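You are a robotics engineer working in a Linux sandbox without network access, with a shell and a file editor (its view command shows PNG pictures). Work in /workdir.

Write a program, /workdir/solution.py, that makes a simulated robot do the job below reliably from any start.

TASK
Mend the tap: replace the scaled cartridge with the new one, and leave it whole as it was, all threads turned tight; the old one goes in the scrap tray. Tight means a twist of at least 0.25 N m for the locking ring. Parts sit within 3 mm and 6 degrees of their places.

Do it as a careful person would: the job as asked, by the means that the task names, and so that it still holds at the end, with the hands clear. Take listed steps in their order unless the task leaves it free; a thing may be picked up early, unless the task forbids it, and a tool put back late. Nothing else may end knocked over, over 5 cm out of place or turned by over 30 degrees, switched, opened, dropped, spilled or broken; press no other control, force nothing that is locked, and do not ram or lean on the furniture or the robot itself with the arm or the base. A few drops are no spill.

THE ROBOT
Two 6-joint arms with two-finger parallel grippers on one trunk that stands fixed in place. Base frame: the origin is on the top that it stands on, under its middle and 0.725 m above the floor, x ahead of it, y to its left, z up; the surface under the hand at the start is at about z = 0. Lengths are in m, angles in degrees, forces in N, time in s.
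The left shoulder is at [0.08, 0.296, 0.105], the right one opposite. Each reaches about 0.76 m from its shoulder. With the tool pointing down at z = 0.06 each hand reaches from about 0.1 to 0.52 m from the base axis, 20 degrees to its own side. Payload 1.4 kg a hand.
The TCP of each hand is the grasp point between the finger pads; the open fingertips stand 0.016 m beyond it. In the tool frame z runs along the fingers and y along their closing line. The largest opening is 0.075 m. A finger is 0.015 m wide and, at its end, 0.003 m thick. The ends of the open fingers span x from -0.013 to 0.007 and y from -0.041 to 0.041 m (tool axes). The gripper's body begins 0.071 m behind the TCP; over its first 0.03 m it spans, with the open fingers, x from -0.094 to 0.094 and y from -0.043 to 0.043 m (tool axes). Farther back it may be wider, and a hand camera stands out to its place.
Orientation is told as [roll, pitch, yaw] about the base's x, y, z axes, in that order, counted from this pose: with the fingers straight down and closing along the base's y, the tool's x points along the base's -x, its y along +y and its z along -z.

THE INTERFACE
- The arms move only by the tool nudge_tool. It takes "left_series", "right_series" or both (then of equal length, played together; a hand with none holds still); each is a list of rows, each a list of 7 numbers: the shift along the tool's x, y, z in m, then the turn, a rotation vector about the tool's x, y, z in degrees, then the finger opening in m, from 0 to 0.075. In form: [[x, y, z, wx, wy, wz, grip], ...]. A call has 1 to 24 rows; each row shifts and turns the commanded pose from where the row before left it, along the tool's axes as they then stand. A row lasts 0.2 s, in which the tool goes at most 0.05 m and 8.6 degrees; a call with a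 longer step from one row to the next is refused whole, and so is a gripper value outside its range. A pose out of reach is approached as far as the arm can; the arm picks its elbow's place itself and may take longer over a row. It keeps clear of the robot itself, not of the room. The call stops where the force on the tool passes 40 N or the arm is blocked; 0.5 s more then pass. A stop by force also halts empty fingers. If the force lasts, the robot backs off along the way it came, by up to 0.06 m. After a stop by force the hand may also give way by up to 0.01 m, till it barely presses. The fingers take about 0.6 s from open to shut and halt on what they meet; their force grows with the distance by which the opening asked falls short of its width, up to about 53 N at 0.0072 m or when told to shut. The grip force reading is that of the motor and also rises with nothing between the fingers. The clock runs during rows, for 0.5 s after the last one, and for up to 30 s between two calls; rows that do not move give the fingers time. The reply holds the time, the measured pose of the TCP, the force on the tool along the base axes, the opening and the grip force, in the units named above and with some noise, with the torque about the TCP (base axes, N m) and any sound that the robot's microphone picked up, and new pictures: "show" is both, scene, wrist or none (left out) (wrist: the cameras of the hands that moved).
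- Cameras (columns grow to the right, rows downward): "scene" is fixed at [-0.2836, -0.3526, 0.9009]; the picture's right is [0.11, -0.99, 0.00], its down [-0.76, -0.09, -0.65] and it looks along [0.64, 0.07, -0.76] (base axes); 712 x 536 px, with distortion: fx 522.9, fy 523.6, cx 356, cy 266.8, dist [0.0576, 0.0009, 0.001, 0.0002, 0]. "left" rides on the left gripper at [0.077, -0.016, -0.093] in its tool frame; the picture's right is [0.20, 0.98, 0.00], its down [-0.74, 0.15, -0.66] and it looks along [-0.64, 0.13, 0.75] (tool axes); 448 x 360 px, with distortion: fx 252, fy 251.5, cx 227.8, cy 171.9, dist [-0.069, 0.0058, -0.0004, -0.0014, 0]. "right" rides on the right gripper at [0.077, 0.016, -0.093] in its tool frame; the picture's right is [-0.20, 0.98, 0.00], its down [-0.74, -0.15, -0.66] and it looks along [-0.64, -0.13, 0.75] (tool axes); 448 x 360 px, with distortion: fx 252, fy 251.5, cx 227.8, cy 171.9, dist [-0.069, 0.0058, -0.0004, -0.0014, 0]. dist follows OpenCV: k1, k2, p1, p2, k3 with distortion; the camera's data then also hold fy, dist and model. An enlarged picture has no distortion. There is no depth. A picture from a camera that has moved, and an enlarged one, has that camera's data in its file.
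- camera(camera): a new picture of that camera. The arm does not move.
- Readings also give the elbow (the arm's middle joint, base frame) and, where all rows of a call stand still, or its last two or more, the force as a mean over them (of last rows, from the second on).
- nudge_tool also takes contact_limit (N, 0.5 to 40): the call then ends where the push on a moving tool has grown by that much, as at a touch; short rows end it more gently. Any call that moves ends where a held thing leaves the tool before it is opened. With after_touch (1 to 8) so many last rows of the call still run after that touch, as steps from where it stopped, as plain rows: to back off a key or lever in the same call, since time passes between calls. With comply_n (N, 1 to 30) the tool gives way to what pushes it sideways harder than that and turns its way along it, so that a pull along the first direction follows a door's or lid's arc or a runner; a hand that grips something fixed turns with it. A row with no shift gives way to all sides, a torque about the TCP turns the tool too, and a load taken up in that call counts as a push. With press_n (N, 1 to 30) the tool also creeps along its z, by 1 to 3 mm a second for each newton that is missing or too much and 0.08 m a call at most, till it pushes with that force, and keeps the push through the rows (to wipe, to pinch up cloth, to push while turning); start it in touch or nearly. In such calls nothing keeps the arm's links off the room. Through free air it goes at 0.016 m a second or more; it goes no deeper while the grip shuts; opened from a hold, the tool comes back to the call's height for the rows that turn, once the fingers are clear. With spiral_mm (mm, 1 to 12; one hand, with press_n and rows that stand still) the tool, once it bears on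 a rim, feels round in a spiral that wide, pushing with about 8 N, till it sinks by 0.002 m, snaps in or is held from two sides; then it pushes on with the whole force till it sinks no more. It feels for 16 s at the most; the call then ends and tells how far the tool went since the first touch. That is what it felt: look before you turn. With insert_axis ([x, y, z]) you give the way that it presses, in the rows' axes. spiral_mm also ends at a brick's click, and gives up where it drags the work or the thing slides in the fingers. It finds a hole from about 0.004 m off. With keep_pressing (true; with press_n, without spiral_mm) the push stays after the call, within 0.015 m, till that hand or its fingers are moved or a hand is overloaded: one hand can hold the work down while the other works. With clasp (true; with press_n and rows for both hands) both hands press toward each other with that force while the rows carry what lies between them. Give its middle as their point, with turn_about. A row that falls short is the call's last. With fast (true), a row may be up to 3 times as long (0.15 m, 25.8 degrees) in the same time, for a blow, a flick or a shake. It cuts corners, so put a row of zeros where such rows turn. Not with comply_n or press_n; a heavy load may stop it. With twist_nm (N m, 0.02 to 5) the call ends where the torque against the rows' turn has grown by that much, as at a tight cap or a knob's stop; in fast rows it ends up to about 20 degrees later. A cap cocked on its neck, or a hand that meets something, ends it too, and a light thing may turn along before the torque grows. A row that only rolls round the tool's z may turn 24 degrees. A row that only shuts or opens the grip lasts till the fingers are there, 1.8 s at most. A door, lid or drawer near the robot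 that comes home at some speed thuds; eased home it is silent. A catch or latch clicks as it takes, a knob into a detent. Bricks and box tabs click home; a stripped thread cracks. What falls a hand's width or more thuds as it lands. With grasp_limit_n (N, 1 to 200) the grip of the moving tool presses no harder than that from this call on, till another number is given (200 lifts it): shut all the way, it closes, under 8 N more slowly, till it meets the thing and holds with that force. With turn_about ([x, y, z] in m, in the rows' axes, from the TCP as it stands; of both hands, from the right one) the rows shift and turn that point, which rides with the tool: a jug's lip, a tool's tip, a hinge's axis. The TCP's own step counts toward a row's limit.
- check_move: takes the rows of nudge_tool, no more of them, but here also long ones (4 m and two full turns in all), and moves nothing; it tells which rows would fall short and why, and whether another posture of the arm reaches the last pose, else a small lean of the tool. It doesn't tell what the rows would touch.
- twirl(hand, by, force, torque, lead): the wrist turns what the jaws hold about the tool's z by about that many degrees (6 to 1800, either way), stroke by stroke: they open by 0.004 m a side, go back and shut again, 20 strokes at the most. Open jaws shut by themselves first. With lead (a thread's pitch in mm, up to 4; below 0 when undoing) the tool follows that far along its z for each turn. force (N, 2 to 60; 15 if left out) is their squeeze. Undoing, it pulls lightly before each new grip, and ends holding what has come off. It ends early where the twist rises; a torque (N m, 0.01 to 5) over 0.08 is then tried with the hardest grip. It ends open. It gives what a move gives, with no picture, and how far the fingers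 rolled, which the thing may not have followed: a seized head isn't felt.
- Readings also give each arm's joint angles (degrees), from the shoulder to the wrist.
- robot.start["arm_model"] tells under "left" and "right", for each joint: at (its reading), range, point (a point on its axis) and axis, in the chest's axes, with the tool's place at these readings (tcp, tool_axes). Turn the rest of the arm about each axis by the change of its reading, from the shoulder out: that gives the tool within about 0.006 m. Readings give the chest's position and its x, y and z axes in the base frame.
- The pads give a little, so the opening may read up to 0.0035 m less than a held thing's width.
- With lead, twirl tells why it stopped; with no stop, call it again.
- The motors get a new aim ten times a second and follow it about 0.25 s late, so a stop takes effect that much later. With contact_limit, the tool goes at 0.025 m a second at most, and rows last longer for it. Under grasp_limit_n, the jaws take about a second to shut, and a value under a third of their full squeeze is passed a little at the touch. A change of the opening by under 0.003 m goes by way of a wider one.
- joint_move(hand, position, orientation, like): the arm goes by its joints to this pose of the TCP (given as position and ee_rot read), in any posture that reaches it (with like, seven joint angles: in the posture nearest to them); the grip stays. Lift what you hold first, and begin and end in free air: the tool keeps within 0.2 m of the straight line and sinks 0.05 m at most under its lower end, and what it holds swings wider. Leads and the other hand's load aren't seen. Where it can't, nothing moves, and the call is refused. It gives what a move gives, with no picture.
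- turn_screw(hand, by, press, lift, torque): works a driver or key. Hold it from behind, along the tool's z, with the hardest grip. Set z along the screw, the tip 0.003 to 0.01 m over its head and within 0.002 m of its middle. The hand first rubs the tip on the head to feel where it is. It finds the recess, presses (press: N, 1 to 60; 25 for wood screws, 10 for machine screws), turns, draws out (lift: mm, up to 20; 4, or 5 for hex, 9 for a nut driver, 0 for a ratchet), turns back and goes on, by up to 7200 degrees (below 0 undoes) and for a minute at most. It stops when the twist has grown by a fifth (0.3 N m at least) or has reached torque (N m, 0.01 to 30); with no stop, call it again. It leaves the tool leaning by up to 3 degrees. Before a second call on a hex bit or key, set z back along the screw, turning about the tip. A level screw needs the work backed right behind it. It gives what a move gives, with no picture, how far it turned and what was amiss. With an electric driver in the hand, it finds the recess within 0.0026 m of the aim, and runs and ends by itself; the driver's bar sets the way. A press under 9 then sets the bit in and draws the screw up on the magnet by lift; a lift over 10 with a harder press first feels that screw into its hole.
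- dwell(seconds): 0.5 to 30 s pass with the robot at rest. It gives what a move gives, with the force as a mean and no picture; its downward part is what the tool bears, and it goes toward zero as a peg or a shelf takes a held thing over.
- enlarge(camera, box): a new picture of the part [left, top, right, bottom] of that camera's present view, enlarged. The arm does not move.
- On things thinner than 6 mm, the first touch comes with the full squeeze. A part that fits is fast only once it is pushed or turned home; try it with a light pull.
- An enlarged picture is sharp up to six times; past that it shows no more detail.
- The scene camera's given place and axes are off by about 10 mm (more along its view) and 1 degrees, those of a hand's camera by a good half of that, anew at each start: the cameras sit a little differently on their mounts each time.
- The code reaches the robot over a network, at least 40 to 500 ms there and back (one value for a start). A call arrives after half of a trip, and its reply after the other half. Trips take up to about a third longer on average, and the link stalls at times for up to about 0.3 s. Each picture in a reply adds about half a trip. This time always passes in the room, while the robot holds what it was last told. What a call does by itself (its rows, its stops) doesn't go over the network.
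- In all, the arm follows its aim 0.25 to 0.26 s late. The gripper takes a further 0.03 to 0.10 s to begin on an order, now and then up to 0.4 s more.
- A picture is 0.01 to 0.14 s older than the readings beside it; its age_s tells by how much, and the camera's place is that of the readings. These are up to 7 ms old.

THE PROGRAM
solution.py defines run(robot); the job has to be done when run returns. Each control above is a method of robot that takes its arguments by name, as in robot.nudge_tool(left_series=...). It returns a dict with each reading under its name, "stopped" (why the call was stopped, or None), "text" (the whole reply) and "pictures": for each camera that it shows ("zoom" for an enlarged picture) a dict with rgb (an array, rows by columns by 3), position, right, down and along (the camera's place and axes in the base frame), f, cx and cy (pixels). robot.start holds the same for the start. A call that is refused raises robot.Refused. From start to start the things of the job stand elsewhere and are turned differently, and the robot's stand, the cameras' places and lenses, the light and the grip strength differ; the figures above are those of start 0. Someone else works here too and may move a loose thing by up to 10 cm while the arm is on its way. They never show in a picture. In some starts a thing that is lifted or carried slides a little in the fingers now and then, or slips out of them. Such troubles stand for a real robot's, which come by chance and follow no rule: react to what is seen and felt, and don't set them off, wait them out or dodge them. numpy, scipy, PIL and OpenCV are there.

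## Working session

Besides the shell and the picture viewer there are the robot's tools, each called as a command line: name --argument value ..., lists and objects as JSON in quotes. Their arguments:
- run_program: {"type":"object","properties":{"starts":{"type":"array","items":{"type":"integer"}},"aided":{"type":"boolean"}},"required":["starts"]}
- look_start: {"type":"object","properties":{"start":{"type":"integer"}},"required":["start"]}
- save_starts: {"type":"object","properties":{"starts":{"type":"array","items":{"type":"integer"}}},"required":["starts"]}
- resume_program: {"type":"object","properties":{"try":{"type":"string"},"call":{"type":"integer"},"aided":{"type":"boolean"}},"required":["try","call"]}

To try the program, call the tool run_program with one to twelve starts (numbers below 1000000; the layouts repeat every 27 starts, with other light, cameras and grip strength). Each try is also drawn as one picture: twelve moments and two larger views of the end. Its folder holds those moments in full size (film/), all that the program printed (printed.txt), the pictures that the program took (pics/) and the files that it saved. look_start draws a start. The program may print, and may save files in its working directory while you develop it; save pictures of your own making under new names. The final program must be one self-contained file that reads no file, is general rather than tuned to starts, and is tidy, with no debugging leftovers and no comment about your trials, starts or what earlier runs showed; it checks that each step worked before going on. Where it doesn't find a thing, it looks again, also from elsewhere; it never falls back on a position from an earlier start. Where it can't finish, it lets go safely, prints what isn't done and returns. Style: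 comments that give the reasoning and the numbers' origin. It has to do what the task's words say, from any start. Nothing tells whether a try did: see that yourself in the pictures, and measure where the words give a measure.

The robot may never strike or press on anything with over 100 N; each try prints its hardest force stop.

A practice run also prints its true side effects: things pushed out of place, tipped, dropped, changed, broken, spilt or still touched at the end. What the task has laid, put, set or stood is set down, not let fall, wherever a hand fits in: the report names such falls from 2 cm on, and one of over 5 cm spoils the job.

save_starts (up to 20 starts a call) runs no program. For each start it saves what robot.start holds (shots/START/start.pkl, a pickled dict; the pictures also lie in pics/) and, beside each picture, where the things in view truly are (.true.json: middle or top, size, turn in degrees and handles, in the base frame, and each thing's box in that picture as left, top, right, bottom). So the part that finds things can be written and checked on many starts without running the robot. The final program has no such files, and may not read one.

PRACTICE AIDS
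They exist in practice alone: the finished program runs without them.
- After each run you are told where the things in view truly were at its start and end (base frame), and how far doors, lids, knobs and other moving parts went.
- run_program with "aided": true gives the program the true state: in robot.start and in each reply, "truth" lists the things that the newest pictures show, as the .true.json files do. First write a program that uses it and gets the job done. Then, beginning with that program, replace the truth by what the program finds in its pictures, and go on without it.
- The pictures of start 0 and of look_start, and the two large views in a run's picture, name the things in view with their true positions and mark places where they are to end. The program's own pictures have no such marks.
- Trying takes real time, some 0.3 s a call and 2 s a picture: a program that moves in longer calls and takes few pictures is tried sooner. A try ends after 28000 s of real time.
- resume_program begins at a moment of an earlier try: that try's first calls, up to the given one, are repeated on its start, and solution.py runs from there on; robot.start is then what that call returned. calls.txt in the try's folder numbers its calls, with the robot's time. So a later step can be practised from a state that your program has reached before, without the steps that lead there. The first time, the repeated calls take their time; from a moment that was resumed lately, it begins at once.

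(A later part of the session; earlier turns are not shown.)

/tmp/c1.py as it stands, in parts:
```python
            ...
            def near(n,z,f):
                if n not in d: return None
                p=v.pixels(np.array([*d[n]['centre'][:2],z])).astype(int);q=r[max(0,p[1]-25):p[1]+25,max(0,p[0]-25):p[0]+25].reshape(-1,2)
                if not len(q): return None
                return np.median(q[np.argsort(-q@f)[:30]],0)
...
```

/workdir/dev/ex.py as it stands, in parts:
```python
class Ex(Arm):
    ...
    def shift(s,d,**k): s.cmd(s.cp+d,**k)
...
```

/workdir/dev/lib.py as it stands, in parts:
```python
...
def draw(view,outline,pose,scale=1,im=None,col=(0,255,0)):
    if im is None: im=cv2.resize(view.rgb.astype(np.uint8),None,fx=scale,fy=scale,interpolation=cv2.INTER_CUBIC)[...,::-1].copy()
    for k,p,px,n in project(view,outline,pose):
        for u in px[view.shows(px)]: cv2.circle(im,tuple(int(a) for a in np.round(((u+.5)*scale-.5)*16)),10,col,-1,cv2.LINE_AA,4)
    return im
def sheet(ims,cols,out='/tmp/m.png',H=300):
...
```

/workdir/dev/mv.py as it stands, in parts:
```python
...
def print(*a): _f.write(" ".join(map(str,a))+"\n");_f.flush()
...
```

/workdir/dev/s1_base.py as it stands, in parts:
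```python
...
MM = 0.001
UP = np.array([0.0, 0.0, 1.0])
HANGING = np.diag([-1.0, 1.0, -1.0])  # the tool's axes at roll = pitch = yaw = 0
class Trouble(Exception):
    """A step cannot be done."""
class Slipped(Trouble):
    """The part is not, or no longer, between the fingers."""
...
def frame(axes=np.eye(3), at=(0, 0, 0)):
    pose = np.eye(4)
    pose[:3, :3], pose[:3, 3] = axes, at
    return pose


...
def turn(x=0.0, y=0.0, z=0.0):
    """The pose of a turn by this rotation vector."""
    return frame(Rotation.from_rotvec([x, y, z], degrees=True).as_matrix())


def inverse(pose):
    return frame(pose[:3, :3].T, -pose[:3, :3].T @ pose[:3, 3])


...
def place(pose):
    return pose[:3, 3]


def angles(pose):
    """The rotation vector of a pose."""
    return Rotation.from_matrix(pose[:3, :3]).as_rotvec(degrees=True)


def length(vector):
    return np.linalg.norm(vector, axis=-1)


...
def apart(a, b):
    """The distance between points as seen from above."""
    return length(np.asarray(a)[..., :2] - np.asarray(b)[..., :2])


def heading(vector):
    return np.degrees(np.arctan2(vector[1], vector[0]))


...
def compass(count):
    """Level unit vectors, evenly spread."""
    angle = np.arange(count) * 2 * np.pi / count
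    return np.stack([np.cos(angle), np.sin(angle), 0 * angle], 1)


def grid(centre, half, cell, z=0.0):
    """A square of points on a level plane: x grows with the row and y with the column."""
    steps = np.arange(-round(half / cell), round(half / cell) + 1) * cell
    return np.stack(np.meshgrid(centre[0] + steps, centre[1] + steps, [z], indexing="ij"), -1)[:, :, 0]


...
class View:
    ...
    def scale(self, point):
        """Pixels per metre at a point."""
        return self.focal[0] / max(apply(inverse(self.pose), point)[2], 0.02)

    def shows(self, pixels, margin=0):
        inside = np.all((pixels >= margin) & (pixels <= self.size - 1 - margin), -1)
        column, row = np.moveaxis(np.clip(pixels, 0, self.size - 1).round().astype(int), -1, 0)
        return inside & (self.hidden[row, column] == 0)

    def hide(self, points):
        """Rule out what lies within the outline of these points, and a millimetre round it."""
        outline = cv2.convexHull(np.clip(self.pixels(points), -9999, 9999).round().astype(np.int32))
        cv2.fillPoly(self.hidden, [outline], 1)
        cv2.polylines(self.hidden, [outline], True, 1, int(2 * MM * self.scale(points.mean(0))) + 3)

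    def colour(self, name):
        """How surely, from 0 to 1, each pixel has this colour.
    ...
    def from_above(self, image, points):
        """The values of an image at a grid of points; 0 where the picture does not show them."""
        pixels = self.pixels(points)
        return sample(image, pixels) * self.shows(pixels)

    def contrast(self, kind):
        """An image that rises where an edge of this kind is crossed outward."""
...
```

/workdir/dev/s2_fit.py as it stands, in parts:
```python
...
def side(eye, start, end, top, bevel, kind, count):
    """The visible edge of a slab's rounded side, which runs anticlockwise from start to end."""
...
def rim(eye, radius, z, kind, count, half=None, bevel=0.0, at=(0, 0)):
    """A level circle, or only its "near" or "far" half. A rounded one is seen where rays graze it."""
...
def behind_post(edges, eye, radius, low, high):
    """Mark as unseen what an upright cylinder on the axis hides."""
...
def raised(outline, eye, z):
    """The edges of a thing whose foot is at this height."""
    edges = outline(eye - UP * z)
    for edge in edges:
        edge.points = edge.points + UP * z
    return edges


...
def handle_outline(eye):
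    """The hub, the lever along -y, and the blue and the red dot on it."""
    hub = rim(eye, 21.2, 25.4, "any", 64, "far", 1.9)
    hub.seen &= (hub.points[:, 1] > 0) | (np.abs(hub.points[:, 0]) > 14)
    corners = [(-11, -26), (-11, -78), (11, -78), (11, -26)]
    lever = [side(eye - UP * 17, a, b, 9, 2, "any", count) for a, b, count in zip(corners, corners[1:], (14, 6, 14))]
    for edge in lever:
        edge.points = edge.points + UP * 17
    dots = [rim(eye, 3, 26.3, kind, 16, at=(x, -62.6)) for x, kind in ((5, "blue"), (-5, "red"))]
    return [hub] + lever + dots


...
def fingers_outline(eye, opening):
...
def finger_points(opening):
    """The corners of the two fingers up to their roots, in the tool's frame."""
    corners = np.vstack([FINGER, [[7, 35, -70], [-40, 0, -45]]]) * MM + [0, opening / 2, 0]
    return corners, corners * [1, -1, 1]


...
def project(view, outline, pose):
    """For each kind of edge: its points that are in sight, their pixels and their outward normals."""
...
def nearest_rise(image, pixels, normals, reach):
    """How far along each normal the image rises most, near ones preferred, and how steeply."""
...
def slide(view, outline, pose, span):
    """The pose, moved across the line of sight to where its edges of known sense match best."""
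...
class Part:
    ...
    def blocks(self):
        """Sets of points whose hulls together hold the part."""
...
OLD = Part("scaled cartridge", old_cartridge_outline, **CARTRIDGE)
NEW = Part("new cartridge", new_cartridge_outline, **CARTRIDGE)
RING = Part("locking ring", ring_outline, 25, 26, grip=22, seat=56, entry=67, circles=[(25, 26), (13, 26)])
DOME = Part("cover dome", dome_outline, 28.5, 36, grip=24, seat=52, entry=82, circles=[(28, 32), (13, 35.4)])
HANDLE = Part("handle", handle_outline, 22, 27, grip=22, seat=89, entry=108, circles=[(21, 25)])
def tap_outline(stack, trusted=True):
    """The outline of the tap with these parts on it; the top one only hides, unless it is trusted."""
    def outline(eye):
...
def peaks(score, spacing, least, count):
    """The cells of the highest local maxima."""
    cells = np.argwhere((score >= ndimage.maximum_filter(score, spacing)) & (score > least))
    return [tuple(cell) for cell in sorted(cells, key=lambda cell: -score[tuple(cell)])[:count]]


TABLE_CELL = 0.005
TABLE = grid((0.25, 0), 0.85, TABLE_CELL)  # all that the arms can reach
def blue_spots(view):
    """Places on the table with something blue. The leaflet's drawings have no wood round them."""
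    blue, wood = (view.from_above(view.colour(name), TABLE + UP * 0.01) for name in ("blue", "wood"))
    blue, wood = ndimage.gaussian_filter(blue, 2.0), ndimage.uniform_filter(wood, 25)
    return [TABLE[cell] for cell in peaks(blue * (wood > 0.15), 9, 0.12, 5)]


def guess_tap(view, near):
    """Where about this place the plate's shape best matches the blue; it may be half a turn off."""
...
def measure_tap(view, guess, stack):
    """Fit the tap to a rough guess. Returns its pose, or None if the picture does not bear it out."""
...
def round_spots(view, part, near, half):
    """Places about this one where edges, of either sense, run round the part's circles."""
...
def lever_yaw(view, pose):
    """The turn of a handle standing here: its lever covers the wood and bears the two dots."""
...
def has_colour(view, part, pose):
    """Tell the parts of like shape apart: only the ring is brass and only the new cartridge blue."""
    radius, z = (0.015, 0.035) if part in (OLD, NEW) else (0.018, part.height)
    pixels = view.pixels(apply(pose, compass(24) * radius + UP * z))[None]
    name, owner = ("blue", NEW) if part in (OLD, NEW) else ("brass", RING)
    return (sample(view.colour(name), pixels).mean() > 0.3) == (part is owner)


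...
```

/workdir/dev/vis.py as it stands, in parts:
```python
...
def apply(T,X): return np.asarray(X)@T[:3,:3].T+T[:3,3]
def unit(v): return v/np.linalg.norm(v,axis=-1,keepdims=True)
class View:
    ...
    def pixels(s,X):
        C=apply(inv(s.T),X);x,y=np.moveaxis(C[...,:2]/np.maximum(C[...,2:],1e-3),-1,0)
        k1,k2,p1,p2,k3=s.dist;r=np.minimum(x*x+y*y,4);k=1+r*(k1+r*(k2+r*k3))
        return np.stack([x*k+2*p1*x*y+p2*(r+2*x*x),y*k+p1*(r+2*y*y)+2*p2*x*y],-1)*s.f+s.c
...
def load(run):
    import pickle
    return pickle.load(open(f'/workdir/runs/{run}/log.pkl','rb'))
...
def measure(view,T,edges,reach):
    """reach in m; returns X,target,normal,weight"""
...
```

View /tmp/m.png

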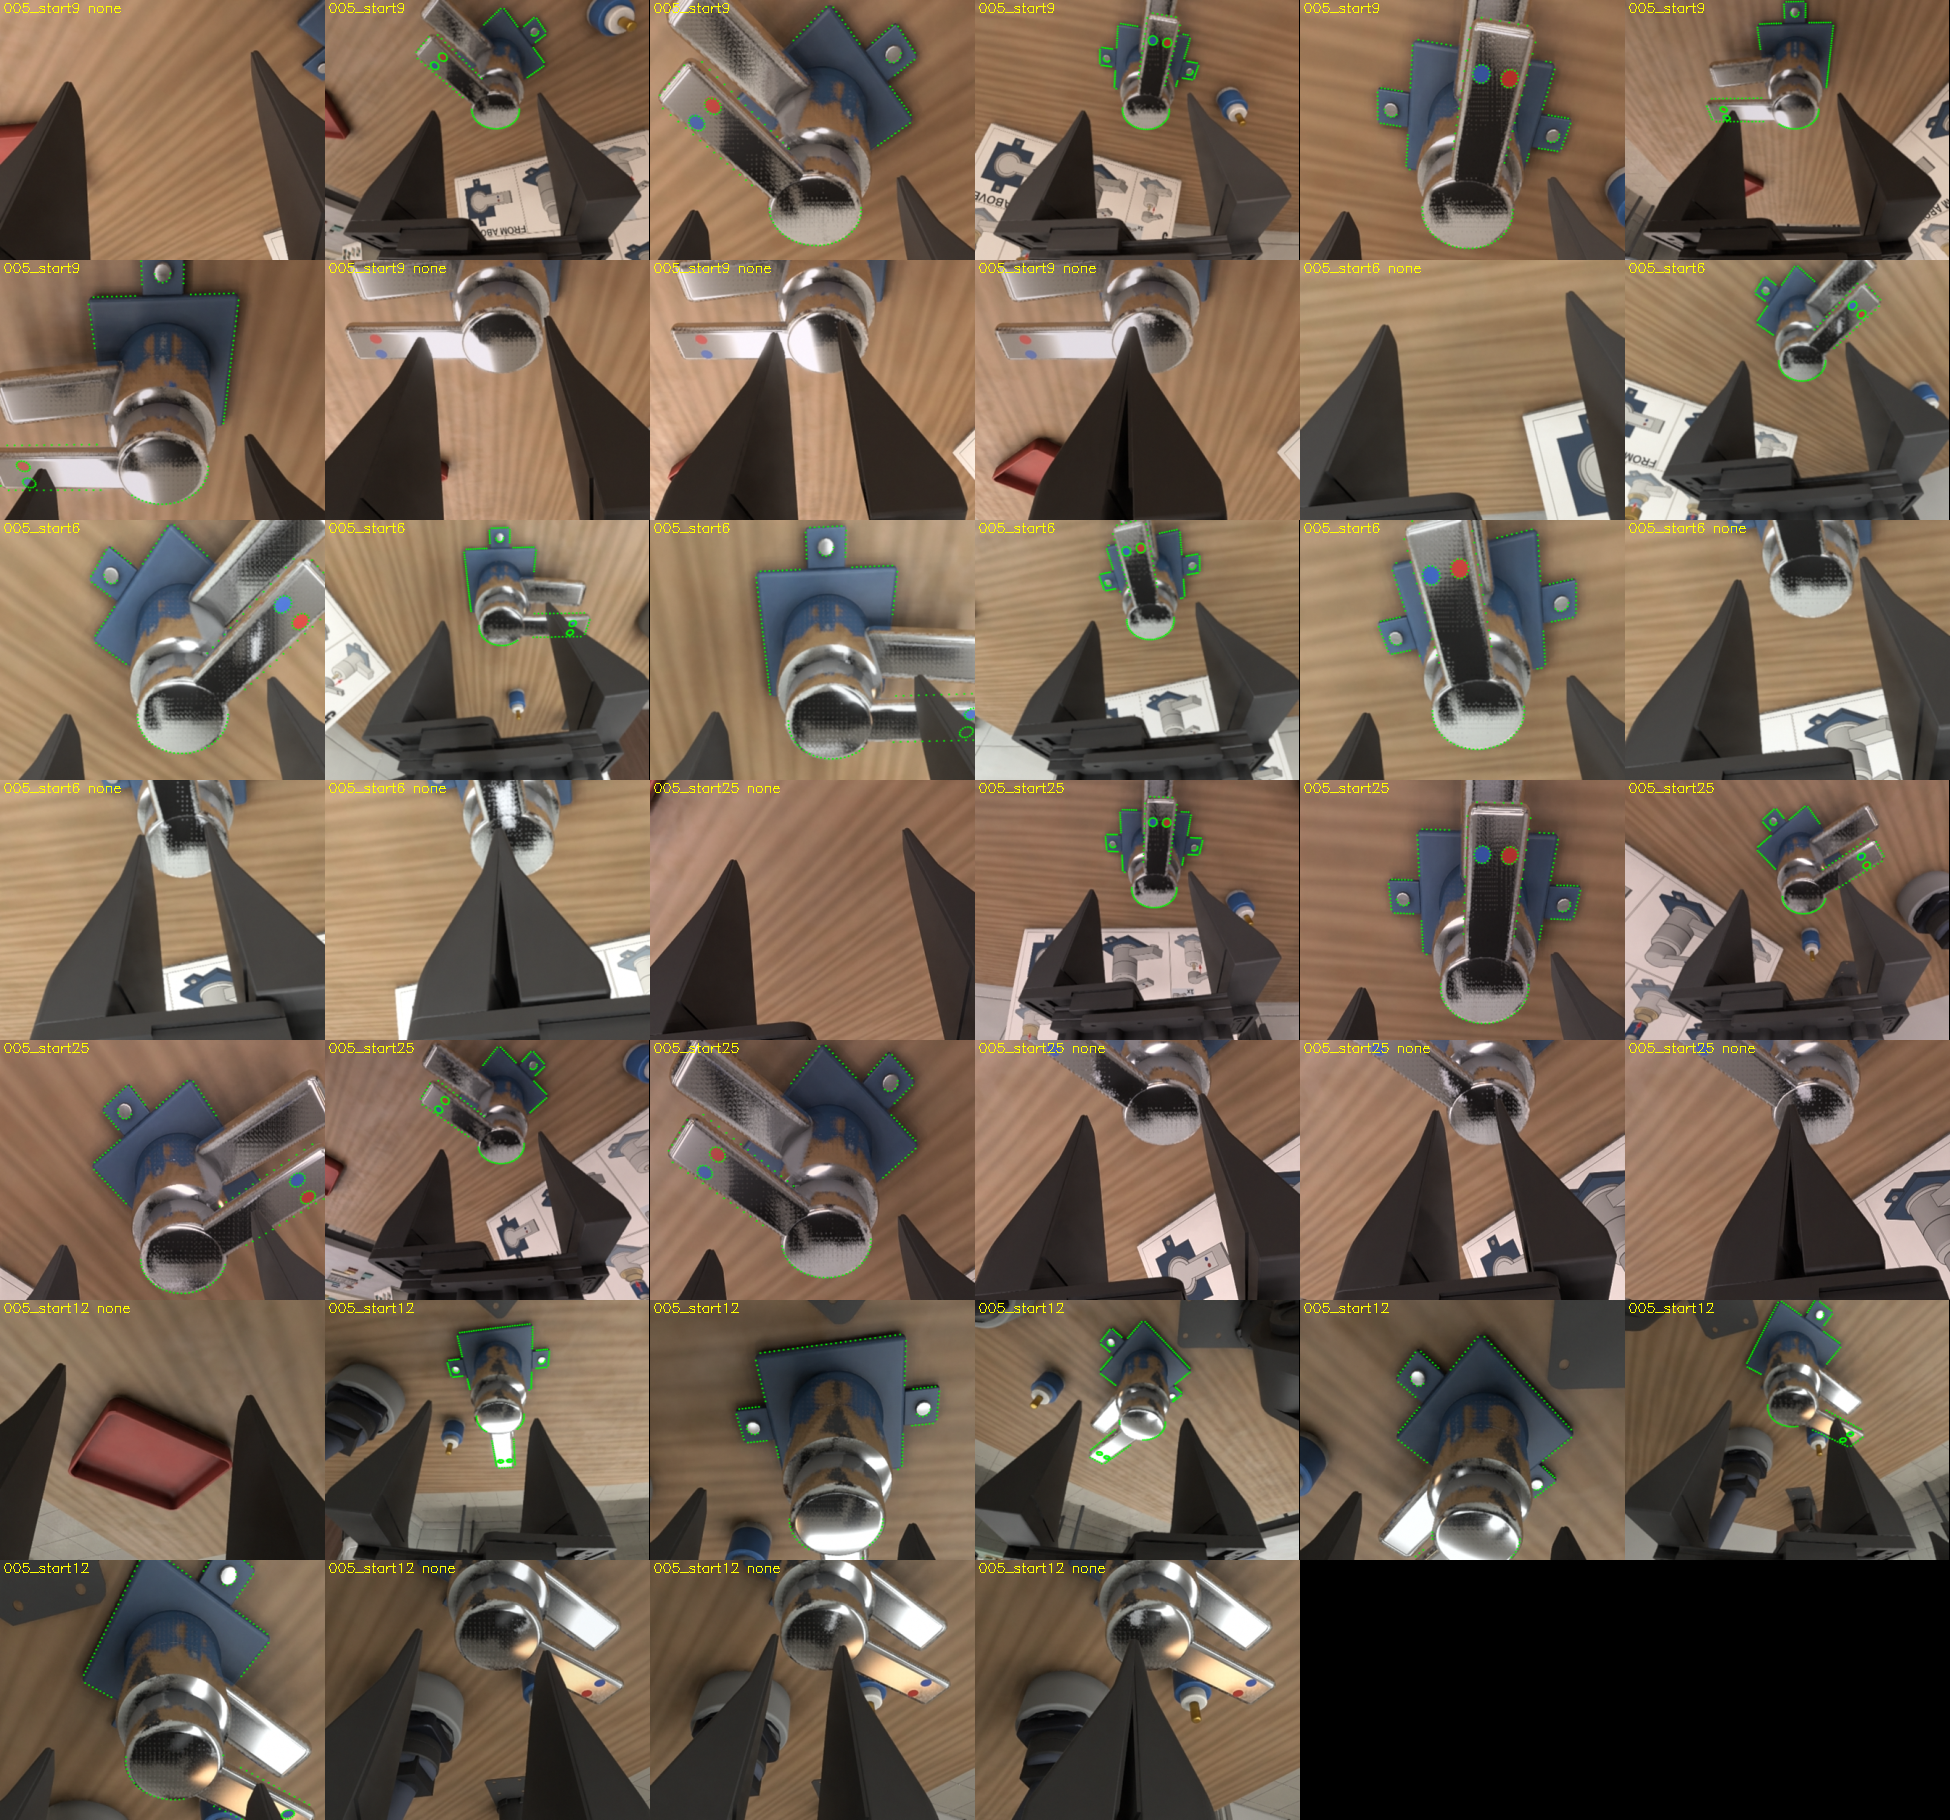

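```bash
cd /workdir; cat >> dev/lib.py <<'E'
def calibrate(items,make,p0,reach=.0015,sig=3.,free=None,rounds=4):
    """items: (view,pose); make(p)->outline. Joint fit of p (and of the poses if free=play)."""
    from scipy.optimize import least_squares
    p=np.array(p0,float);poses=[T for v,T in items];N=len(p)
    for rd in range(rounds):
        rows=[];rhs=[]
        Hs=np.eye(N)/sig**2;gs=(p-p0)/sig**2;alle=[]
        for k,(v,_) in enumerate(items):
            T=poses[k]
            if free is not None: T=poses[k]=fit(v,make(p),T,free,reach)[0]
            eye=apply(inverse(T),v.eye)/MM;E0=make(p)(eye);Es=[make(p+.01*d)(eye) for d in np.eye(N)]
            J=[];e=[];w=[];Jp=[]
            for j,ed in enumerate(E0):
                m=ed.seen
                if not m.any(): continue
                X=ed.points[m]*MM;px=v.pixels(apply(T,X));a=v.pixels(apply(T,X+1e-4*ed.along[m]));o=v.pixels(apply(T,X+1e-4*ed.outward[m]))
                n=unit(a-px+1e-9)[:,::-1]*[1,-1];n*=np.sign((n*(o-px)).sum(1))[:,None];sc=v.scale(apply(T,X.mean(0)))*MM
                off,sl=nearest_rise(v.contrast(ed.kind),px,n,max(1.5,reach/MM*sc*(1 if rd<rounds-1 else .6)))
                w.append(np.clip((sl-1.5)/3,0,1)*v.shows(px,3));e.append(-off/sc)
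                J.append(np.stack([((v.pixels(apply(T,Ei[j].points[m]*MM))-px)*n).sum(1)/.01/sc for Ei in Es],1))
                Jp.append(np.stack([((v.pixels(apply(T@shift(*d[:3]*MM*.01)@turn(*d[3:]*.01),X))-px)*n).sum(1)/.01/sc for d in np.eye(6)],1))
            if not J: continue
            J,e,w,Jp=map(np.concatenate,(J,e,w,Jp));s=.6 if rd<2 else .3;alle.append(e[w>0]);w=w/(1+(e/s)**2)**2/s**2/4
            H=J.T@(w[:,None]*J);g=J.T@(w*e)
            if free is not None:
                A=Jp.T@(w[:,None]*Jp)+np.diag(1/(np.array(free)*[1e3,1e3,1e3,1,1,1])**2);B=Jp.T@(w[:,None]*J)
                H-=B.T@np.linalg.solve(A,B);g-=B.T@np.linalg.solve(A,Jp.T@(w*e))
            Hs+=H;gs+=g
        p=p-np.linalg.solve(Hs,gs)
        print(np.round(p,2).tolist(),'med %.3f'%np.median(np.abs(np.concatenate(alle))))
    print('sd',np.round(np.sqrt(np.diag(np.linalg.inv(Hs))),2).tolist())
    return p,poses
E
cat > /tmp/c5.py <<'E'
exec(open('/workdir/dev/lib.py').read())
items=[];ALL=[OLD,RING,DOME,HANDLE]
for r in ['005_start9','005_start6','005_start25','005_start12']:
    for e in pickle.load(open(f'/workdir/runs/{r}/log.pkl','rb')):
        if e[0]!='look' or e[1]['cam']=='scene': continue
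        v=View(list(e[2]['pictures'].values())[0]);res=None
        for p in blue_spots(v)[:3]:
            res=measure_tap(v,guess_tap(v,p),ALL)
            if res is not None: items.append((v,res));break
def make(p):
    w,y,z0,z1,b,hr,hz,hb,dy,dz=p
    def h(eye):
        hub = rim(eye, hr, hz, "any", 64, "far", hb)
        hub.seen &= (hub.points[:, 1] > 0) | (np.abs(hub.points[:, 0]) > 14)
        corners = [(-w, -26), (-w, -y), (w, -y), (w, -26)]
        lever = [side(eye - UP * z0, a, c, z1-z0, b, "any", count) for a, c, count in zip(corners, corners[1:], (14, 6, 14))]
        for edge in lever: edge.points = edge.points + UP * z0
        return [hub]+lever+[rim(eye, 3, dz, kind, 16, at=(x, -dy)) for x, kind in ((5, "blue"), (-5, "red"))]
    return lambda eye: tap_outline(ALL,False)(eye)+raised(h,eye,89)
p,P=calibrate(items,make,[11,78,19,26,2,21.2,25.4,1.9,62.6,26.3],free=[.002]*3+[1]*3,rounds=5)
sheet([draw(v,make(p),T,2) for (v,_),T in list(zip(items,P))[1::2]],4,H=400)
E
python3 /tmp/c5.py
```

```text
[10.85, 77.82, 18.33, 25.47, 2.14, 21.27, 25.19, 1.85, 62.73, 26.12] med 0.083
[10.77, 77.74, 17.79, 25.49, 2.62, 21.3, 25.07, 1.8, 62.8, 26.0] med 0.079
[10.76, 77.79, 17.67, 25.38, 2.62, 21.33, 24.86, 1.59, 62.85, 25.9] med 0.077
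[10.79, 77.82, 17.48, 25.38, 2.81, 21.35, 24.73, 1.47, 62.89, 25.81] med 0.077
[10.81, 77.86, 17.27, 25.43, 3.09, 21.37, 24.64, 1.4, 62.9, 25.76] med 0.073
sd [0.1, 0.19, 0.94, 0.78, 1.28, 0.12, 0.73, 1.25, 0.15, 0.27]
```

View /tmp/m.png

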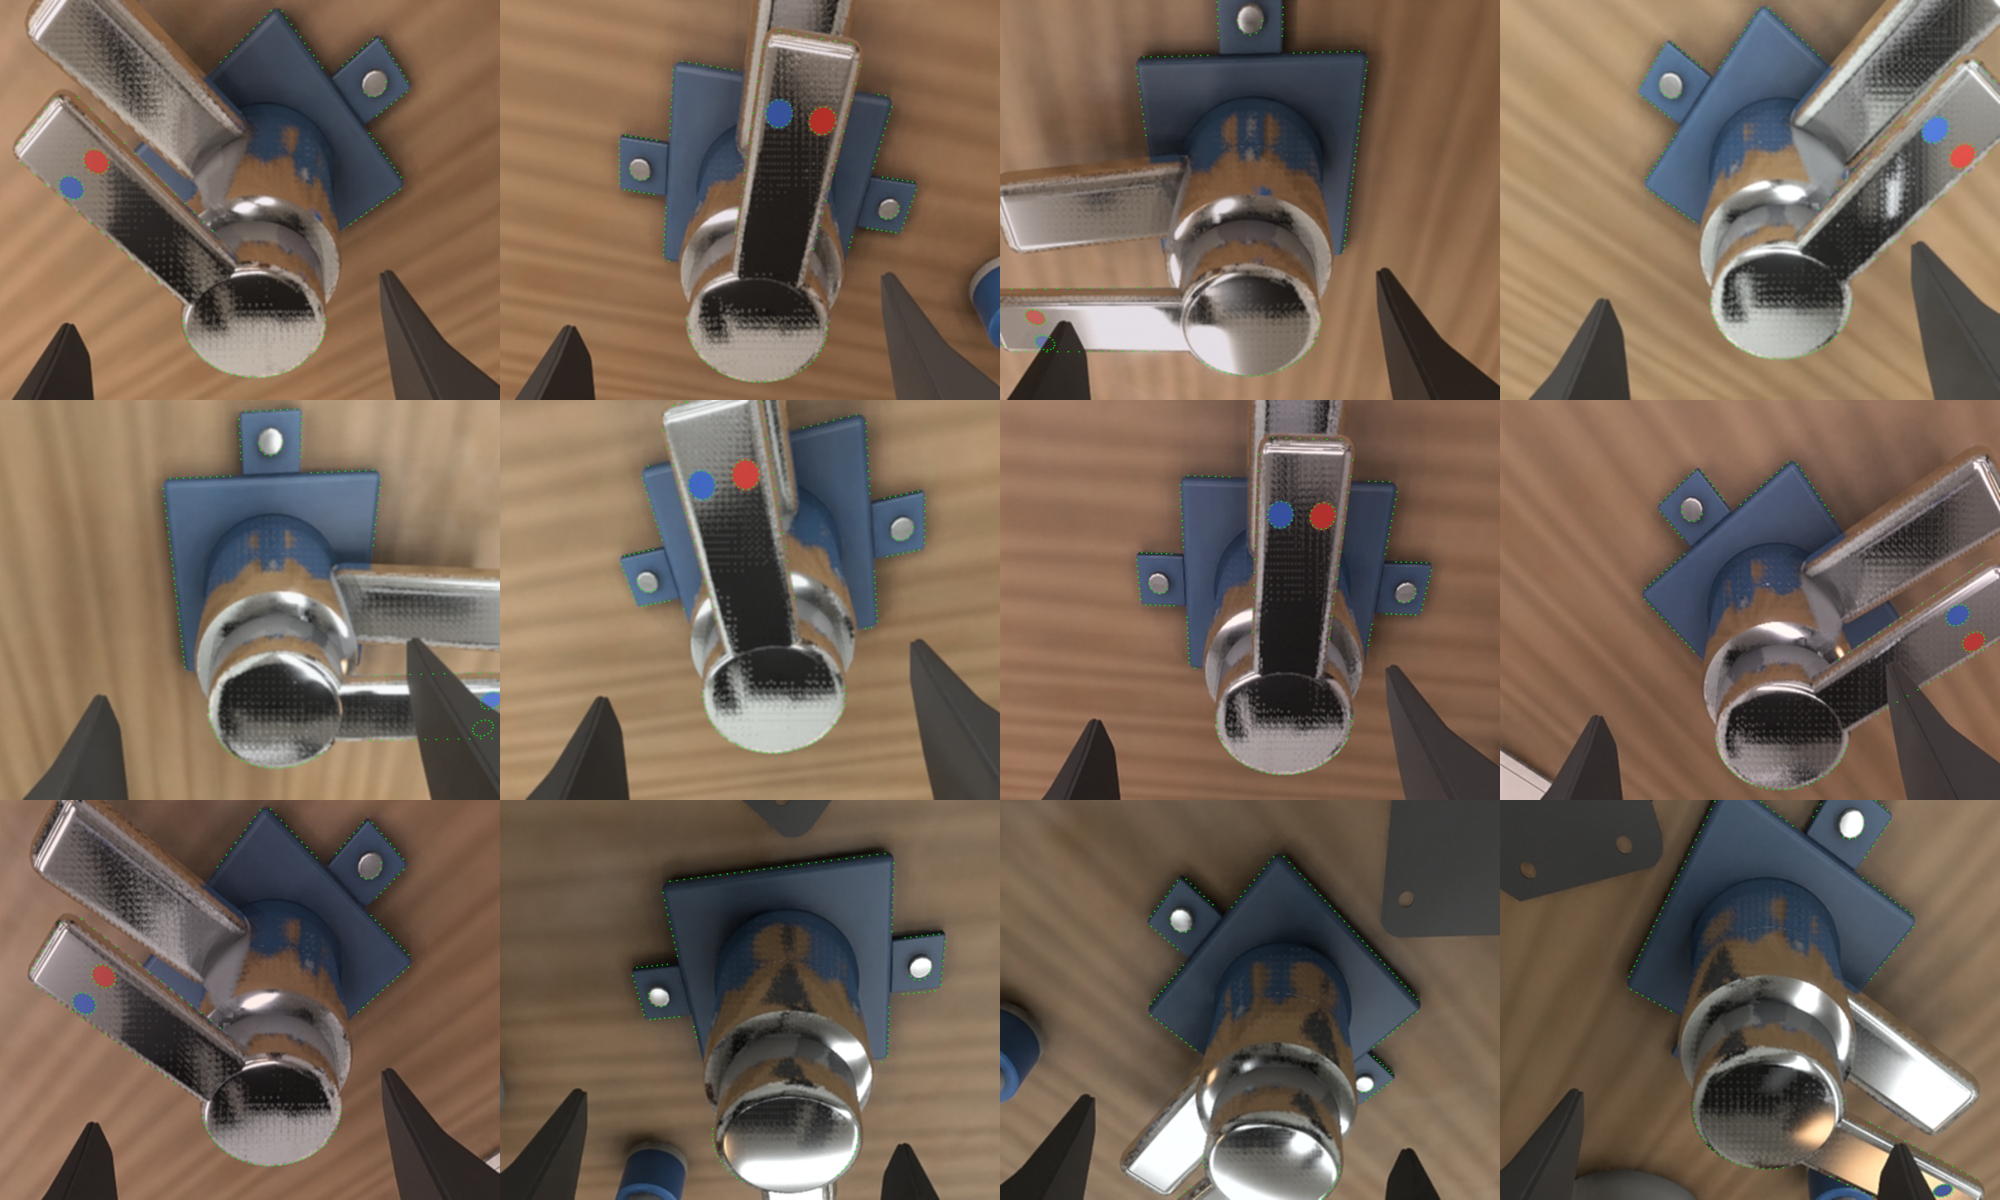

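```bash
cd /workdir; python3 - <<'E'
s=open('dev/s2_fit.py').read()
s=s.replace('rim(eye, 21.2, 25.4, "any", 64, "far", 1.9)','rim(eye, 21.35, 24.8, "any", 64, "far", 1.5)')
s=s.replace('[(-11, -26), (-11, -78), (11, -78), (11, -26)]','[(-10.8, -26), (-10.8, -77.85), (10.8, -77.85), (10.8, -26)]')
s=s.replace('side(eye - UP * 17, a, b, 9, 2, "any", count)','side(eye - UP * 17.3, a, b, 8.2, 3, "any", count)').replace('edge.points + UP * 17\n','edge.points + UP * 17.3\n')
s=s.replace('rim(eye, 3, 26.3, kind, 16, at=(x, -62.6))','rim(eye, 3, 25.9, kind, 16, at=(x, -62.85))')
open('dev/s2_fit.py','w').write(s)
E
cat > dev/s3_arm.py <<'E'


# ---------------------------------------------------------------------------- the robot

WIDE_OPEN = 0.075
HIGH = 0.165  # the TCP's height on the way: a held part passes 25 mm over whatever stands on the table


class Camera:
    """One of the robot's cameras."""

    def __init__(self, robot, name):
        self.robot, self.name = robot, name
        self.correction = np.eye(4)
        self.wide = View(robot.start["pictures"][name])

    def taken(self, picture, wood=None):
        return View(picture, self.correction, wood)

    def look(self):
        self.wide = self.taken(self.robot.camera(camera=self.name)["pictures"][self.name])
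        return self.wide

    def enlarge(self, box):
        picture = self.robot.enlarge(camera=self.name, box=[int(round(edge)) for edge in box])["pictures"]["zoom"]
        return self.taken(picture, self.wide.wood)

    def zoom(self, points):
        """An enlarged picture that holds these points, as far as the camera sees them."""
        size = self.wide.size
        pixels = np.clip(self.wide.pixels(points), 0, size)
        low, high = pixels.min(0), pixels.max(0)
        half = size / 2 * np.clip(((high - low) / size).max(), 1 / 6, 1)  # sharp up to six times
        middle = np.clip((low + high) / 2, half, size - half)
        return self.enlarge([*(middle - half), *(middle + half)])


class Arm(Camera):
    """An arm with its hand and the camera on it."""

    def __init__(self, robot, name):
        super().__init__(robot, name)
        self.reply = robot.start
        self.opening = WIDE_OPEN  # as ordered
        self.held = None          # the part between the fingers,
        self.hold = None          # and its pose in the tool's frame
        self.inward = 1 if name == "right" else -1  # the sense of a swing toward the other arm
        self.read_pose()
        self.given_mount = inverse(self.pose) @ self.wide.pose
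        self.calibrated = False
        model, joints = robot.start["arm_model"][name], [0, 1, 3, 4, 5, 6]  # the third one is a dummy
        chest = np.array(robot.start["chest position"])
        self.rest, self.limits = np.array(model["at"])[joints], np.array(model["range"])[joints]
        self.pivots, self.axes = np.array(model["point"])[joints] + chest, unit(np.array(model["axis"])[joints])
        self.rest_pose = frame(Rotation.from_matrix(np.array(model["tool_axes"]).T).as_matrix(), model["tcp"] + chest)
        self.base = self.pivots[0] * [1, 1, 0]

    # ---- seeing

    def read_pose(self):
        axes = Rotation.from_euler("xyz", self.reply[self.name + "_ee_rot"], degrees=True).as_matrix()
        self.pose = frame(axes @ HANGING, self.reply[self.name + "_position"])

    @property
    def width(self):
        return self.reply[self.name + "_opening"]

    def taken(self, picture, wood=None):
        view = super().taken(picture, wood)
        self.pose = view.pose @ inverse(self.given_mount @ self.correction)
        if self.calibrated:
            for finger in finger_points(self.width):
                view.hide(apply(self.pose, finger))
        return view

    def zoom(self, points):
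        self.wide.pose = self.pose @ self.given_mount @ self.correction
        return super().zoom(points)

    def mask_held(self, view):
        if self.held:
            for block in self.held.blocks():
                view.hide(apply(self.pose @ self.hold, block))
        return view

    def calibrate(self):
        """Find where the camera truly sits, some 6 mm off its given place, from the open fingers."""
        if self.calibrated:
            return
        view = self.enlarge([100, 90, 348, 290])  # where the fingers show
        view.pose = self.given_mount

        def outline(eye):
            return fingers_outline(eye, self.width)

        guess = slide(view, outline, np.eye(4), 0.016)
        tool, share, _ = fit(view, outline, guess, [0.006, 0.004, 0.006, 0.6, 0.6, 0.6], 0.005)
        if share > 0.6:
            self.correction = inverse(self.given_mount) @ inverse(tool) @ self.given_mount
            self.calibrated = True

    # ---- reach

    def reaches(self, pose):
        """Whether the joints can take this pose with 2 degrees to spare, by damped Newton steps."""
        joints = self.rest.astype(float)
        joints[0], joints[5] = self.polar(pose)[0], -self.polar(pose)[5]
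        for _ in range(30):
            chain, pivots, axes = np.eye(4), [], []
            for pivot, axis, angle in zip(self.pivots, self.axes, joints - self.rest):
                pivots.append(apply(chain, pivot))
                axes.append(chain[:3, :3] @ axis)
                chain = chain @ shift(*pivot) @ turn(*axis * angle) @ shift(*-pivot)
            tool = chain @ self.rest_pose
            error = np.r_[place(pose) - place(tool), 0.2 * np.radians(angles(pose @ inverse(tool)))]
            if length(error) < 1e-4:
                return bool(np.all((joints > self.limits[:, 0] + 2) & (joints < self.limits[:, 1] - 2)))
            slopes = np.hstack([np.cross(axes, place(tool) - pivots), 0.2 * np.array(axes)])
            step = np.degrees(np.linalg.solve(slopes @ slopes.T + 1e-5 * np.eye(6), slopes @ error))
            joints += step * min(1, 20 / np.abs(step).max())
        return False

    def polar(self, pose):
        """Bearing, radius and height from the arm's base; then outward lean, side lean and roll."""
        offset = place(pose) - self.base
        bearing = heading(offset)
        axes = (turn(z=-bearing) @ pose)[:3, :3] @ HANGING
        pitch, lean, roll = Rotation.from_matrix(axes).as_euler("YXZ", degrees=True)
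        return np.array([bearing, length(offset[:2]), offset[2], -pitch, lean, roll])

    def from_polar(self, bearing, radius, z, outward, lean=0.0, roll=0.0):
        return (shift(*self.base) @ turn(z=bearing) @ shift(radius, 0, z)
                @ turn(y=-outward) @ turn(x=lean) @ turn(z=roll) @ frame(HANGING))

    def leaned(self, pose, about=None):
        """The pose, leaned outward about a point as little as brings it in reach: pointing
        straight down, the hand gets no higher than 0.16 and no farther than 0.45."""
        about = place(pose) if about is None else about
        axis = np.cross(unit((place(pose) - self.base) * [1, 1, 0]), UP)
        for angle in [0, 1, 2, 3, *range(5, 60, 3)]:
            tried = shift(*about) @ turn(*axis * angle) @ shift(*-about) @ pose
            if self.reaches(tried):
                return tried
        return pose

    def above(self, pose):
        """The pose at the height of travel over another."""
        bearing, radius, z, outward, _, roll = self.polar(pose)
        return self.leaned(self.from_polar(bearing, radius, max(z, HIGH), max(outward, 10), 0, roll))

    def route(self, start, goal):
        """Poses that lead up, in, round, out and down: a swing at over 0.25 could brush the leaflet."""
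        first, last = self.polar(self.above(start)), self.polar(self.above(goal))
        stations = [self.polar(start), first, last, self.polar(goal)]
        if abs(last[0] - first[0]) > 15 or abs(last[5] - first[5]) > 40:
            radius = np.clip(min(first[1], last[1]), 0.18, 0.25)
            stations[2:2] = [np.array([end[0], radius, HIGH, 12, 0, end[5]]) for end in (first, last)]
        poses = []
        for a, b in zip(stations, stations[1:]):
            pace = (np.abs(b - a) / [8, 0.04, 0.04, 8, 8, 8]).max()
            pace = max(pace, abs(b[0] + b[5] - a[0] - a[5]) / 8)
            poses += [self.from_polar(*step) for step in np.linspace(a, b, int(pace + 0.9) + 1)[1:]]
        return poses

    def free(self, poses):
        """Whether the robot would let the hand follow these poses without meeting its own body."""
        kept = [pose for k, pose in enumerate(poses) if k % 3 == 0 or k >= len(poses) - 10][-24:]
        try:
            return "short" not in self.robot.check_move(**{self.name + "_series": self.rows(kept, 9, 999)})["text"]
        except self.robot.Refused:
            return False

    # ---- moving

    def rows(self, poses, step, spin):
        """Rows that lead from the present pose through these, in steps of at most this size."""
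        rows, now = [], self.pose
        for pose in poses:
            origin, change = now, inverse(now) @ pose
            count = max(1, int(np.ceil(max(length(place(change)) / step, length(angles(change)) / spin))))
            for share in np.arange(1, count + 1) / count:
                then = origin @ shift(*place(change) * share) @ turn(*angles(change) * share)
                rows.append(self.row(*place(inverse(now) @ then), *angles(inverse(now) @ then)))
                now = then
        return rows

    def row(self, x=0, y=0, z=0, wx=0, wy=0, wz=0):
        return [float(value) for value in (x, y, z, wx, wy, wz, self.opening)]

    def play(self, rows, **options):
        """Run rows. Returns whether a limit given among the options stopped them."""
        for first in range(0, len(rows), 24):
            self.reply = self.robot.nudge_tool(**{self.name + "_series": rows[first:first + 24]}, **options)
            self.read_pose()
            if self.held and self.width < 2 * self.held.radius - 0.006:  # the pads give 3.5 mm at most
                raise Slipped(f"the {self.held.name} left the fingers")
            if self.reply["stopped"]:
                if "contact_limit" in options or "twist_nm" in options:
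                    return True
                raise Trouble(f"the {self.name} hand was stopped: {self.reply['stopped']}")
        return False

    def move(self, poses, step=0.045, **options):
        return self.play(self.rows(poses, step, 8.5), **options)

    def settle(self, goal, tolerance=0.001, tries=3, step=0.02):
        """Go to a pose. Friction leaves the hand millimetres short, so order the rest anew."""
        for _ in range(tries):
            miss = inverse(self.pose) @ goal
            if length(place(miss)) < tolerance and length(angles(miss)) < 800 * tolerance:
                break
            self.move([goal], step)

    def travel(self, goal):
        self.move(self.route(self.pose, goal) or [goal])
        if length(place(self.pose) - place(goal)) > 0.025:
            self.move([goal])
        if length(place(self.pose) - place(goal)) > 0.025:
            raise Trouble(f"the {self.name} hand cannot get to where it is needed")

    def press(self, direction, depth, force):
        """Go along a direction until the hand stalls against something; whether it did."""
        line, stalled = self.pose, False
        while not stalled and (place(self.pose) - place(line)) @ direction < depth:
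            before = place(self.pose) @ direction
            ahead = before - place(line) @ direction + (force + 10) * MM  # the arm gives about 1 mm a newton
            self.move([shift(*direction * ahead) @ line], 0.004, contact_limit=force)
            # A stop alone proves nothing, for the joints' friction shows in the force too.
            stalled = place(self.pose) @ direction - before < 0.0012
        return stalled

    def open(self, opening):
        self.held, self.opening = None, min(opening, WIDE_OPEN)
        self.play([self.row()])

    def close(self, part, pose, force=30):
        """Shut the fingers on a part that stands at this pose."""
        hold = inverse(self.pose) @ pose
        self.opening = 0.0
        self.play([self.row()], grasp_limit_n=force)
        if abs(self.width - 2 * part.radius + 0.001) > 0.004:
            self.open(2 * part.radius + 0.016)
            raise Slipped(f"the fingers did not close on the {part.name}")
        # The pads put the part's axis midway between them and parallel to them.
        hold = turn(x=-np.degrees(np.arctan2(hold[1, 2], -hold[2, 2]))) @ hold
        self.held, self.hold = part, shift(y=-hold[1, 3]) @ hold
E
cat > dev/s4_job.py <<'E'


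# ---------------------------------------------------------------------------- the job

def around(pose, radius, height):
    """Points on a cylinder that stands at this pose."""
    foot = compass(12) * radius
    return apply(pose, np.vstack([foot, foot + UP * height]))


class Job:
    def __init__(self, robot):
        self.scene = Camera(robot, "scene")
        self.arms = [Arm(robot, "right"), Arm(robot, "left")]  # the working arm comes first
        self.tap = None                         # the tap's pose, as the working arm last saw it
        self.stack = [OLD, RING, DOME, HANDLE]  # what is on it, from below
        self.loose = {}                         # the poses of the parts on the table
        self.tray = None
        self.bare = np.zeros(TABLE.shape[:2], bool)  # where the table has been seen to be bare
        self.spoilt = []                        # places that turned out to be of no use

    @property
    def arm(self):
        return self.arms[0]

    # ---- finding things

    def look(self, camera):
        """A wide picture, which also adds to the map of the bare table."""
        view = camera.look()
        if camera is not self.scene:
            camera.mask_held(view)
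        self.bare |= view.from_above(view.colour("wood"), TABLE) > 0.5
        return view

    def look_round(self, arms):
        """Yields cameras with new pictures: the fixed one, then each hand's from several bearings."""
        self.look(self.scene)
        yield self.scene
        for arm in arms:
            for bearing in (0, 35, -40, 70) if arm is self.arm else (0, -40, 35):
                self.lookout(arm, bearing * arm.inward)
                for camera in (arm, self.scene):  # the arm that moved may have been in the scene camera's way
                    self.look(camera)
                    yield camera
            self.lookout(arm, 0)

    def lookout(self, arm, bearing, radius=0.18):
        arm.travel(arm.from_polar(bearing, radius, HIGH, 14))
        if not arm.held:
            arm.calibrate()

    def hover(self, arm, point):
        """Look at a place from the height of travel, from a little nearer to the arm's base."""
        bearing, radius = arm.polar(shift(*point))[:2]
        for roll in (0, -60 * arm.inward, 60 * arm.inward):
            pose = arm.above(arm.from_polar(bearing, np.clip(radius - 0.03, 0.16, 0.5), HIGH, 10, 0, roll))
            if arm.free(arm.route(arm.pose, pose)):
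                arm.travel(pose)
                break
        else:
            self.lookout(arm, np.clip(bearing, -75, 75))
        if not arm.held:
            arm.calibrate()
        return self.look(arm)

    def see_tap(self, camera):
        for spot in blue_spots(camera.wide)[:3]:
            guess = guess_tap(camera.wide, spot)
            pose = measure_tap(camera.zoom(around(guess, 0.085, 0.06)), guess, self.stack)
            if pose is not None:
                return pose
        return None

    def find_tap(self):
        for camera in self.look_round(list(self.arms)):
            rough = self.see_tap(camera)
            if rough is not None:
                self.arms.sort(key=lambda arm: apart(arm.base, place(rough)))
                self.hover(self.arm, place(rough))
                self.tap = self.see_tap(self.arm)
                if self.tap is not None and self.arm.calibrated:
                    return
        raise Trouble("the tap was not found")

    def see_part(self, camera, part, near, half):
        """The pose of a part that stands on the table about this place, or None."""
        upright = np.eye(4) if camera is self.scene else self.level(camera, near)
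        view = camera.zoom(around(shift(*near[:2]), half + part.radius, 0.03))
        best, score = None, 0.45
        for spot in round_spots(view, part, near, half):
            pose = shift(*spot) @ upright
            if part is HANDLE:
                pose = pose @ turn(z=lever_yaw(view, pose))
            pose, share, count = fit(view, part.outline, pose, [0.008] * 3 + [2.5, 2.5, 4], 0.003)
            if share > score and count > 35 and has_colour(view, part, pose) and apart(spot, place(self.tap)) > 0.05:
                best, score = pose, share
        return best

    def level(self, arm, point):
        """What is truly level, as this arm sees it over a point: its sag swings round with it."""
        if arm is not self.arm:
            return np.eye(4)
        sag = np.degrees(np.cross(UP, self.tap[:3, 2]))
        return turn(*apply(turn(z=heading(point - arm.base) - heading(place(self.tap) - arm.base)), sag))

    def find_new(self):
        """Search the table for the new cartridge."""
        for camera in self.look_round(self.arms):
            for spot in blue_spots(camera.wide):
                pose = self.see_part(camera, NEW, spot, 0.04)
                if pose is not None:
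                    self.loose[NEW] = pose
                    return
        raise Trouble("the new cartridge was not found")

    def find_tray(self):
        for camera in self.look_round(self.arms):
            middle, share = find_tray(camera.wide)
            if share > 0.6:
                self.tray = middle
                return
        raise Trouble("the scrap tray was not found")

    def locate(self, arm, part):
        """Find a loose part from close by. It may have been moved by up to 0.1."""
        last = place(self.loose[part]) * [1, 1, 0]
        outward = unit(last - arm.base)
        for offset in (0 * outward, -0.08 * outward, 0.09 * np.cross(outward, UP), -0.09 * np.cross(outward, UP)):
            self.hover(arm, last + offset)
            for half in (0.04, 0.16):
                pose = self.see_part(arm, part, last, half)
                if pose is not None:
                    self.loose[part] = pose
                    return
        raise Trouble(f"the {part.name} was not found")

    def track_tap(self, trusted=True):
        """Measure the tap anew, since the readings' error changes with the arm's posture."""
        arm, outline = self.arm, tap_outline(self.stack, trusted)
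        view = arm.mask_held(arm.zoom(np.vstack([around(self.tap, 0.078, 0), around(self.tap, 0.03, 0.115)])))
        guess = slide(view, outline, self.tap, 0.01)
        pose, share, count = fit(view, outline, guess, [0.004] * 3 + [1.0] * 3, 0.005, guess @ shift(z=0.05))
        if share > 0.5 and count > 30:
            self.tap = pose
        return view

    def track_held(self, arm):
        """Measure how the part sits in the fingers: it may have slid down or swung about the pads."""
        part = arm.held
        view = arm.zoom(apply(arm.pose @ arm.hold, np.vstack(part.blocks()) * 1.3))
        best, score = None, 0.3
        for drop, swing in ((0, 0), (0.005, 0), (0.01, 0), (-0.004, 0), (0, 10), (0, -10), (0.005, 10), (0.005, -10)):
            guess = arm.pose @ turn(y=swing) @ shift(z=drop) @ arm.hold
            pose, share, _ = fit(view, part.outline, guess, [0.002, 0.0005, 0.002, 0.7, 3, 3], 0.003, arm.pose)
            if share > score:
                best, score = pose, share + 0.05
            if score > 0.7:
                break
        if best is not None:
            arm.hold = inverse(arm.pose) @ best

    def sits(self, part):
        """How far above its seat the top part is, and how far turned; None if it is not there."""
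        view = self.track_tap(trusted=False)
        fits = [fit(view, lambda eye: behind_post(part.outline(eye), eye, 22, -50, 62 - part.seat / MM)
                    if part in (OLD, NEW) else part.outline(eye),
                    self.tap @ shift(z=part.seat + rise), [0.0006, 0.0006, 0.003, 0.7, 0.7, 4], 0.003)
                for rise in (0, 0.004, 0.008, 0.013, 0.019)]
        pose, share, _ = max(fits, key=lambda result: result[1])
        offset = inverse(self.tap @ shift(z=part.seat)) @ pose
        return (offset[2, 3], angles(offset)[2]) if share > 0.35 else None

    # ---- planning

    def obstacles(self, but=None):
        """Upright cylinders (x, y, radius, top) round what stands on the table."""
        def lever(pose, top):
            return [[*apply(pose, [0, y, 0])[:2], 0.012, top] for y in (-0.036, -0.052, -0.068)]

        top = max([0.062] + [part.seat + part.height for part in self.stack if part is not but])
        found = [[*apply(self.tap, [0, y, 0])[:2], 0.017, 0.055] for y in (-0.04, -0.055, -0.07, -0.085)]
        if but not in self.stack:
            found += [[*place(self.tap)[:2], 0.029, top], [*place(self.tap)[:2], 0.068, 0.007]]
        if HANDLE in self.stack:
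            found += lever(self.tap, 0.116)
        for part, pose in self.loose.items():
            found += [] if part is but else [[*place(pose)[:2], part.radius, part.height]]
            found += lever(pose, part.height) if part is HANDLE else []
        return np.array(found)

    def clearance(self, tool, opening, part):
        """The least gap between the hand, coming down to this pose, and anything but the part."""
        fingers = np.vstack(finger_points(opening))
        body = np.array([[x, y, -0.071] for x in np.linspace(-0.094, 0.094, 7) for y in (-0.043, 0, 0.043)])
        points = apply(tool, np.vstack([fingers, (fingers + np.roll(fingers, 1, 0))[[1, 4, 5, 9, 12, 13]] / 2, body]))
        things = self.obstacles(part)
        beside = apart(points[:, None], things) - things[:, 2]
        return np.maximum(beside, points[:, None, 2] - things[:, 3]).min()

    def choose(self, arm, part, pose, holds, extra=None):
        """Of these holds, the best one with which the arm can come down on a part at this pose."""
        ranked = []
        for hold in holds:
            tool = pose @ inverse(hold)
            roll, gap = arm.polar(tool)[5], self.clearance(tool, 2 * part.radius + 0.014, part)
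            if abs(roll) < 112 and gap > 0.002 and arm.reaches(tool):
                cost = abs(roll) / 100 - min(gap, 0.012) / 0.008 + (extra(hold) if extra else 0)
                ranked += [(cost, hold)] if np.isfinite(cost) else []
        ranked.sort(key=lambda entry: entry[0])
        for margin in (0.007, 0.002):  # what the closer look may still change
            for _, hold in ranked:
                tool = pose @ inverse(hold)
                if arm.free(arm.route(arm.pose, tool) + [shift(*step * margin) @ tool for step in compass(4) - UP / 2]):
                    return hold
        return None

    def holds(self, arm, part, pose, lean=0):
        """Ways to hold a part that stands at this pose: its poses in the tool's frame."""
        grip = shift(z=part.grip)
        if lean:  # the pads must stay upright, so the hand cannot roll
            facing = heading(place(pose) - arm.base) - heading(pose[:3, 0])
            return [inverse(grip @ turn(z=facing) @ turn(y=-lean) @ frame(HANGING))]
        yaws = [90, 75, 105, 60, 120, 270, 255, 285] if part is HANDLE else range(0, 360, 15)  # clear of the lever
        return [inverse(grip @ turn(z=yaw) @ frame(HANGING)) for yaw in yaws]

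    def lean_for(self, arm, point):
        """How far the hand must lean outward to hold a cartridge that stands at this point."""
        bearing, radius = arm.polar(shift(*point))[:2]
        needed = arm.polar(arm.leaned(arm.from_polar(bearing, radius + 0.01, NEW.grip + 0.02, 0)))[3]
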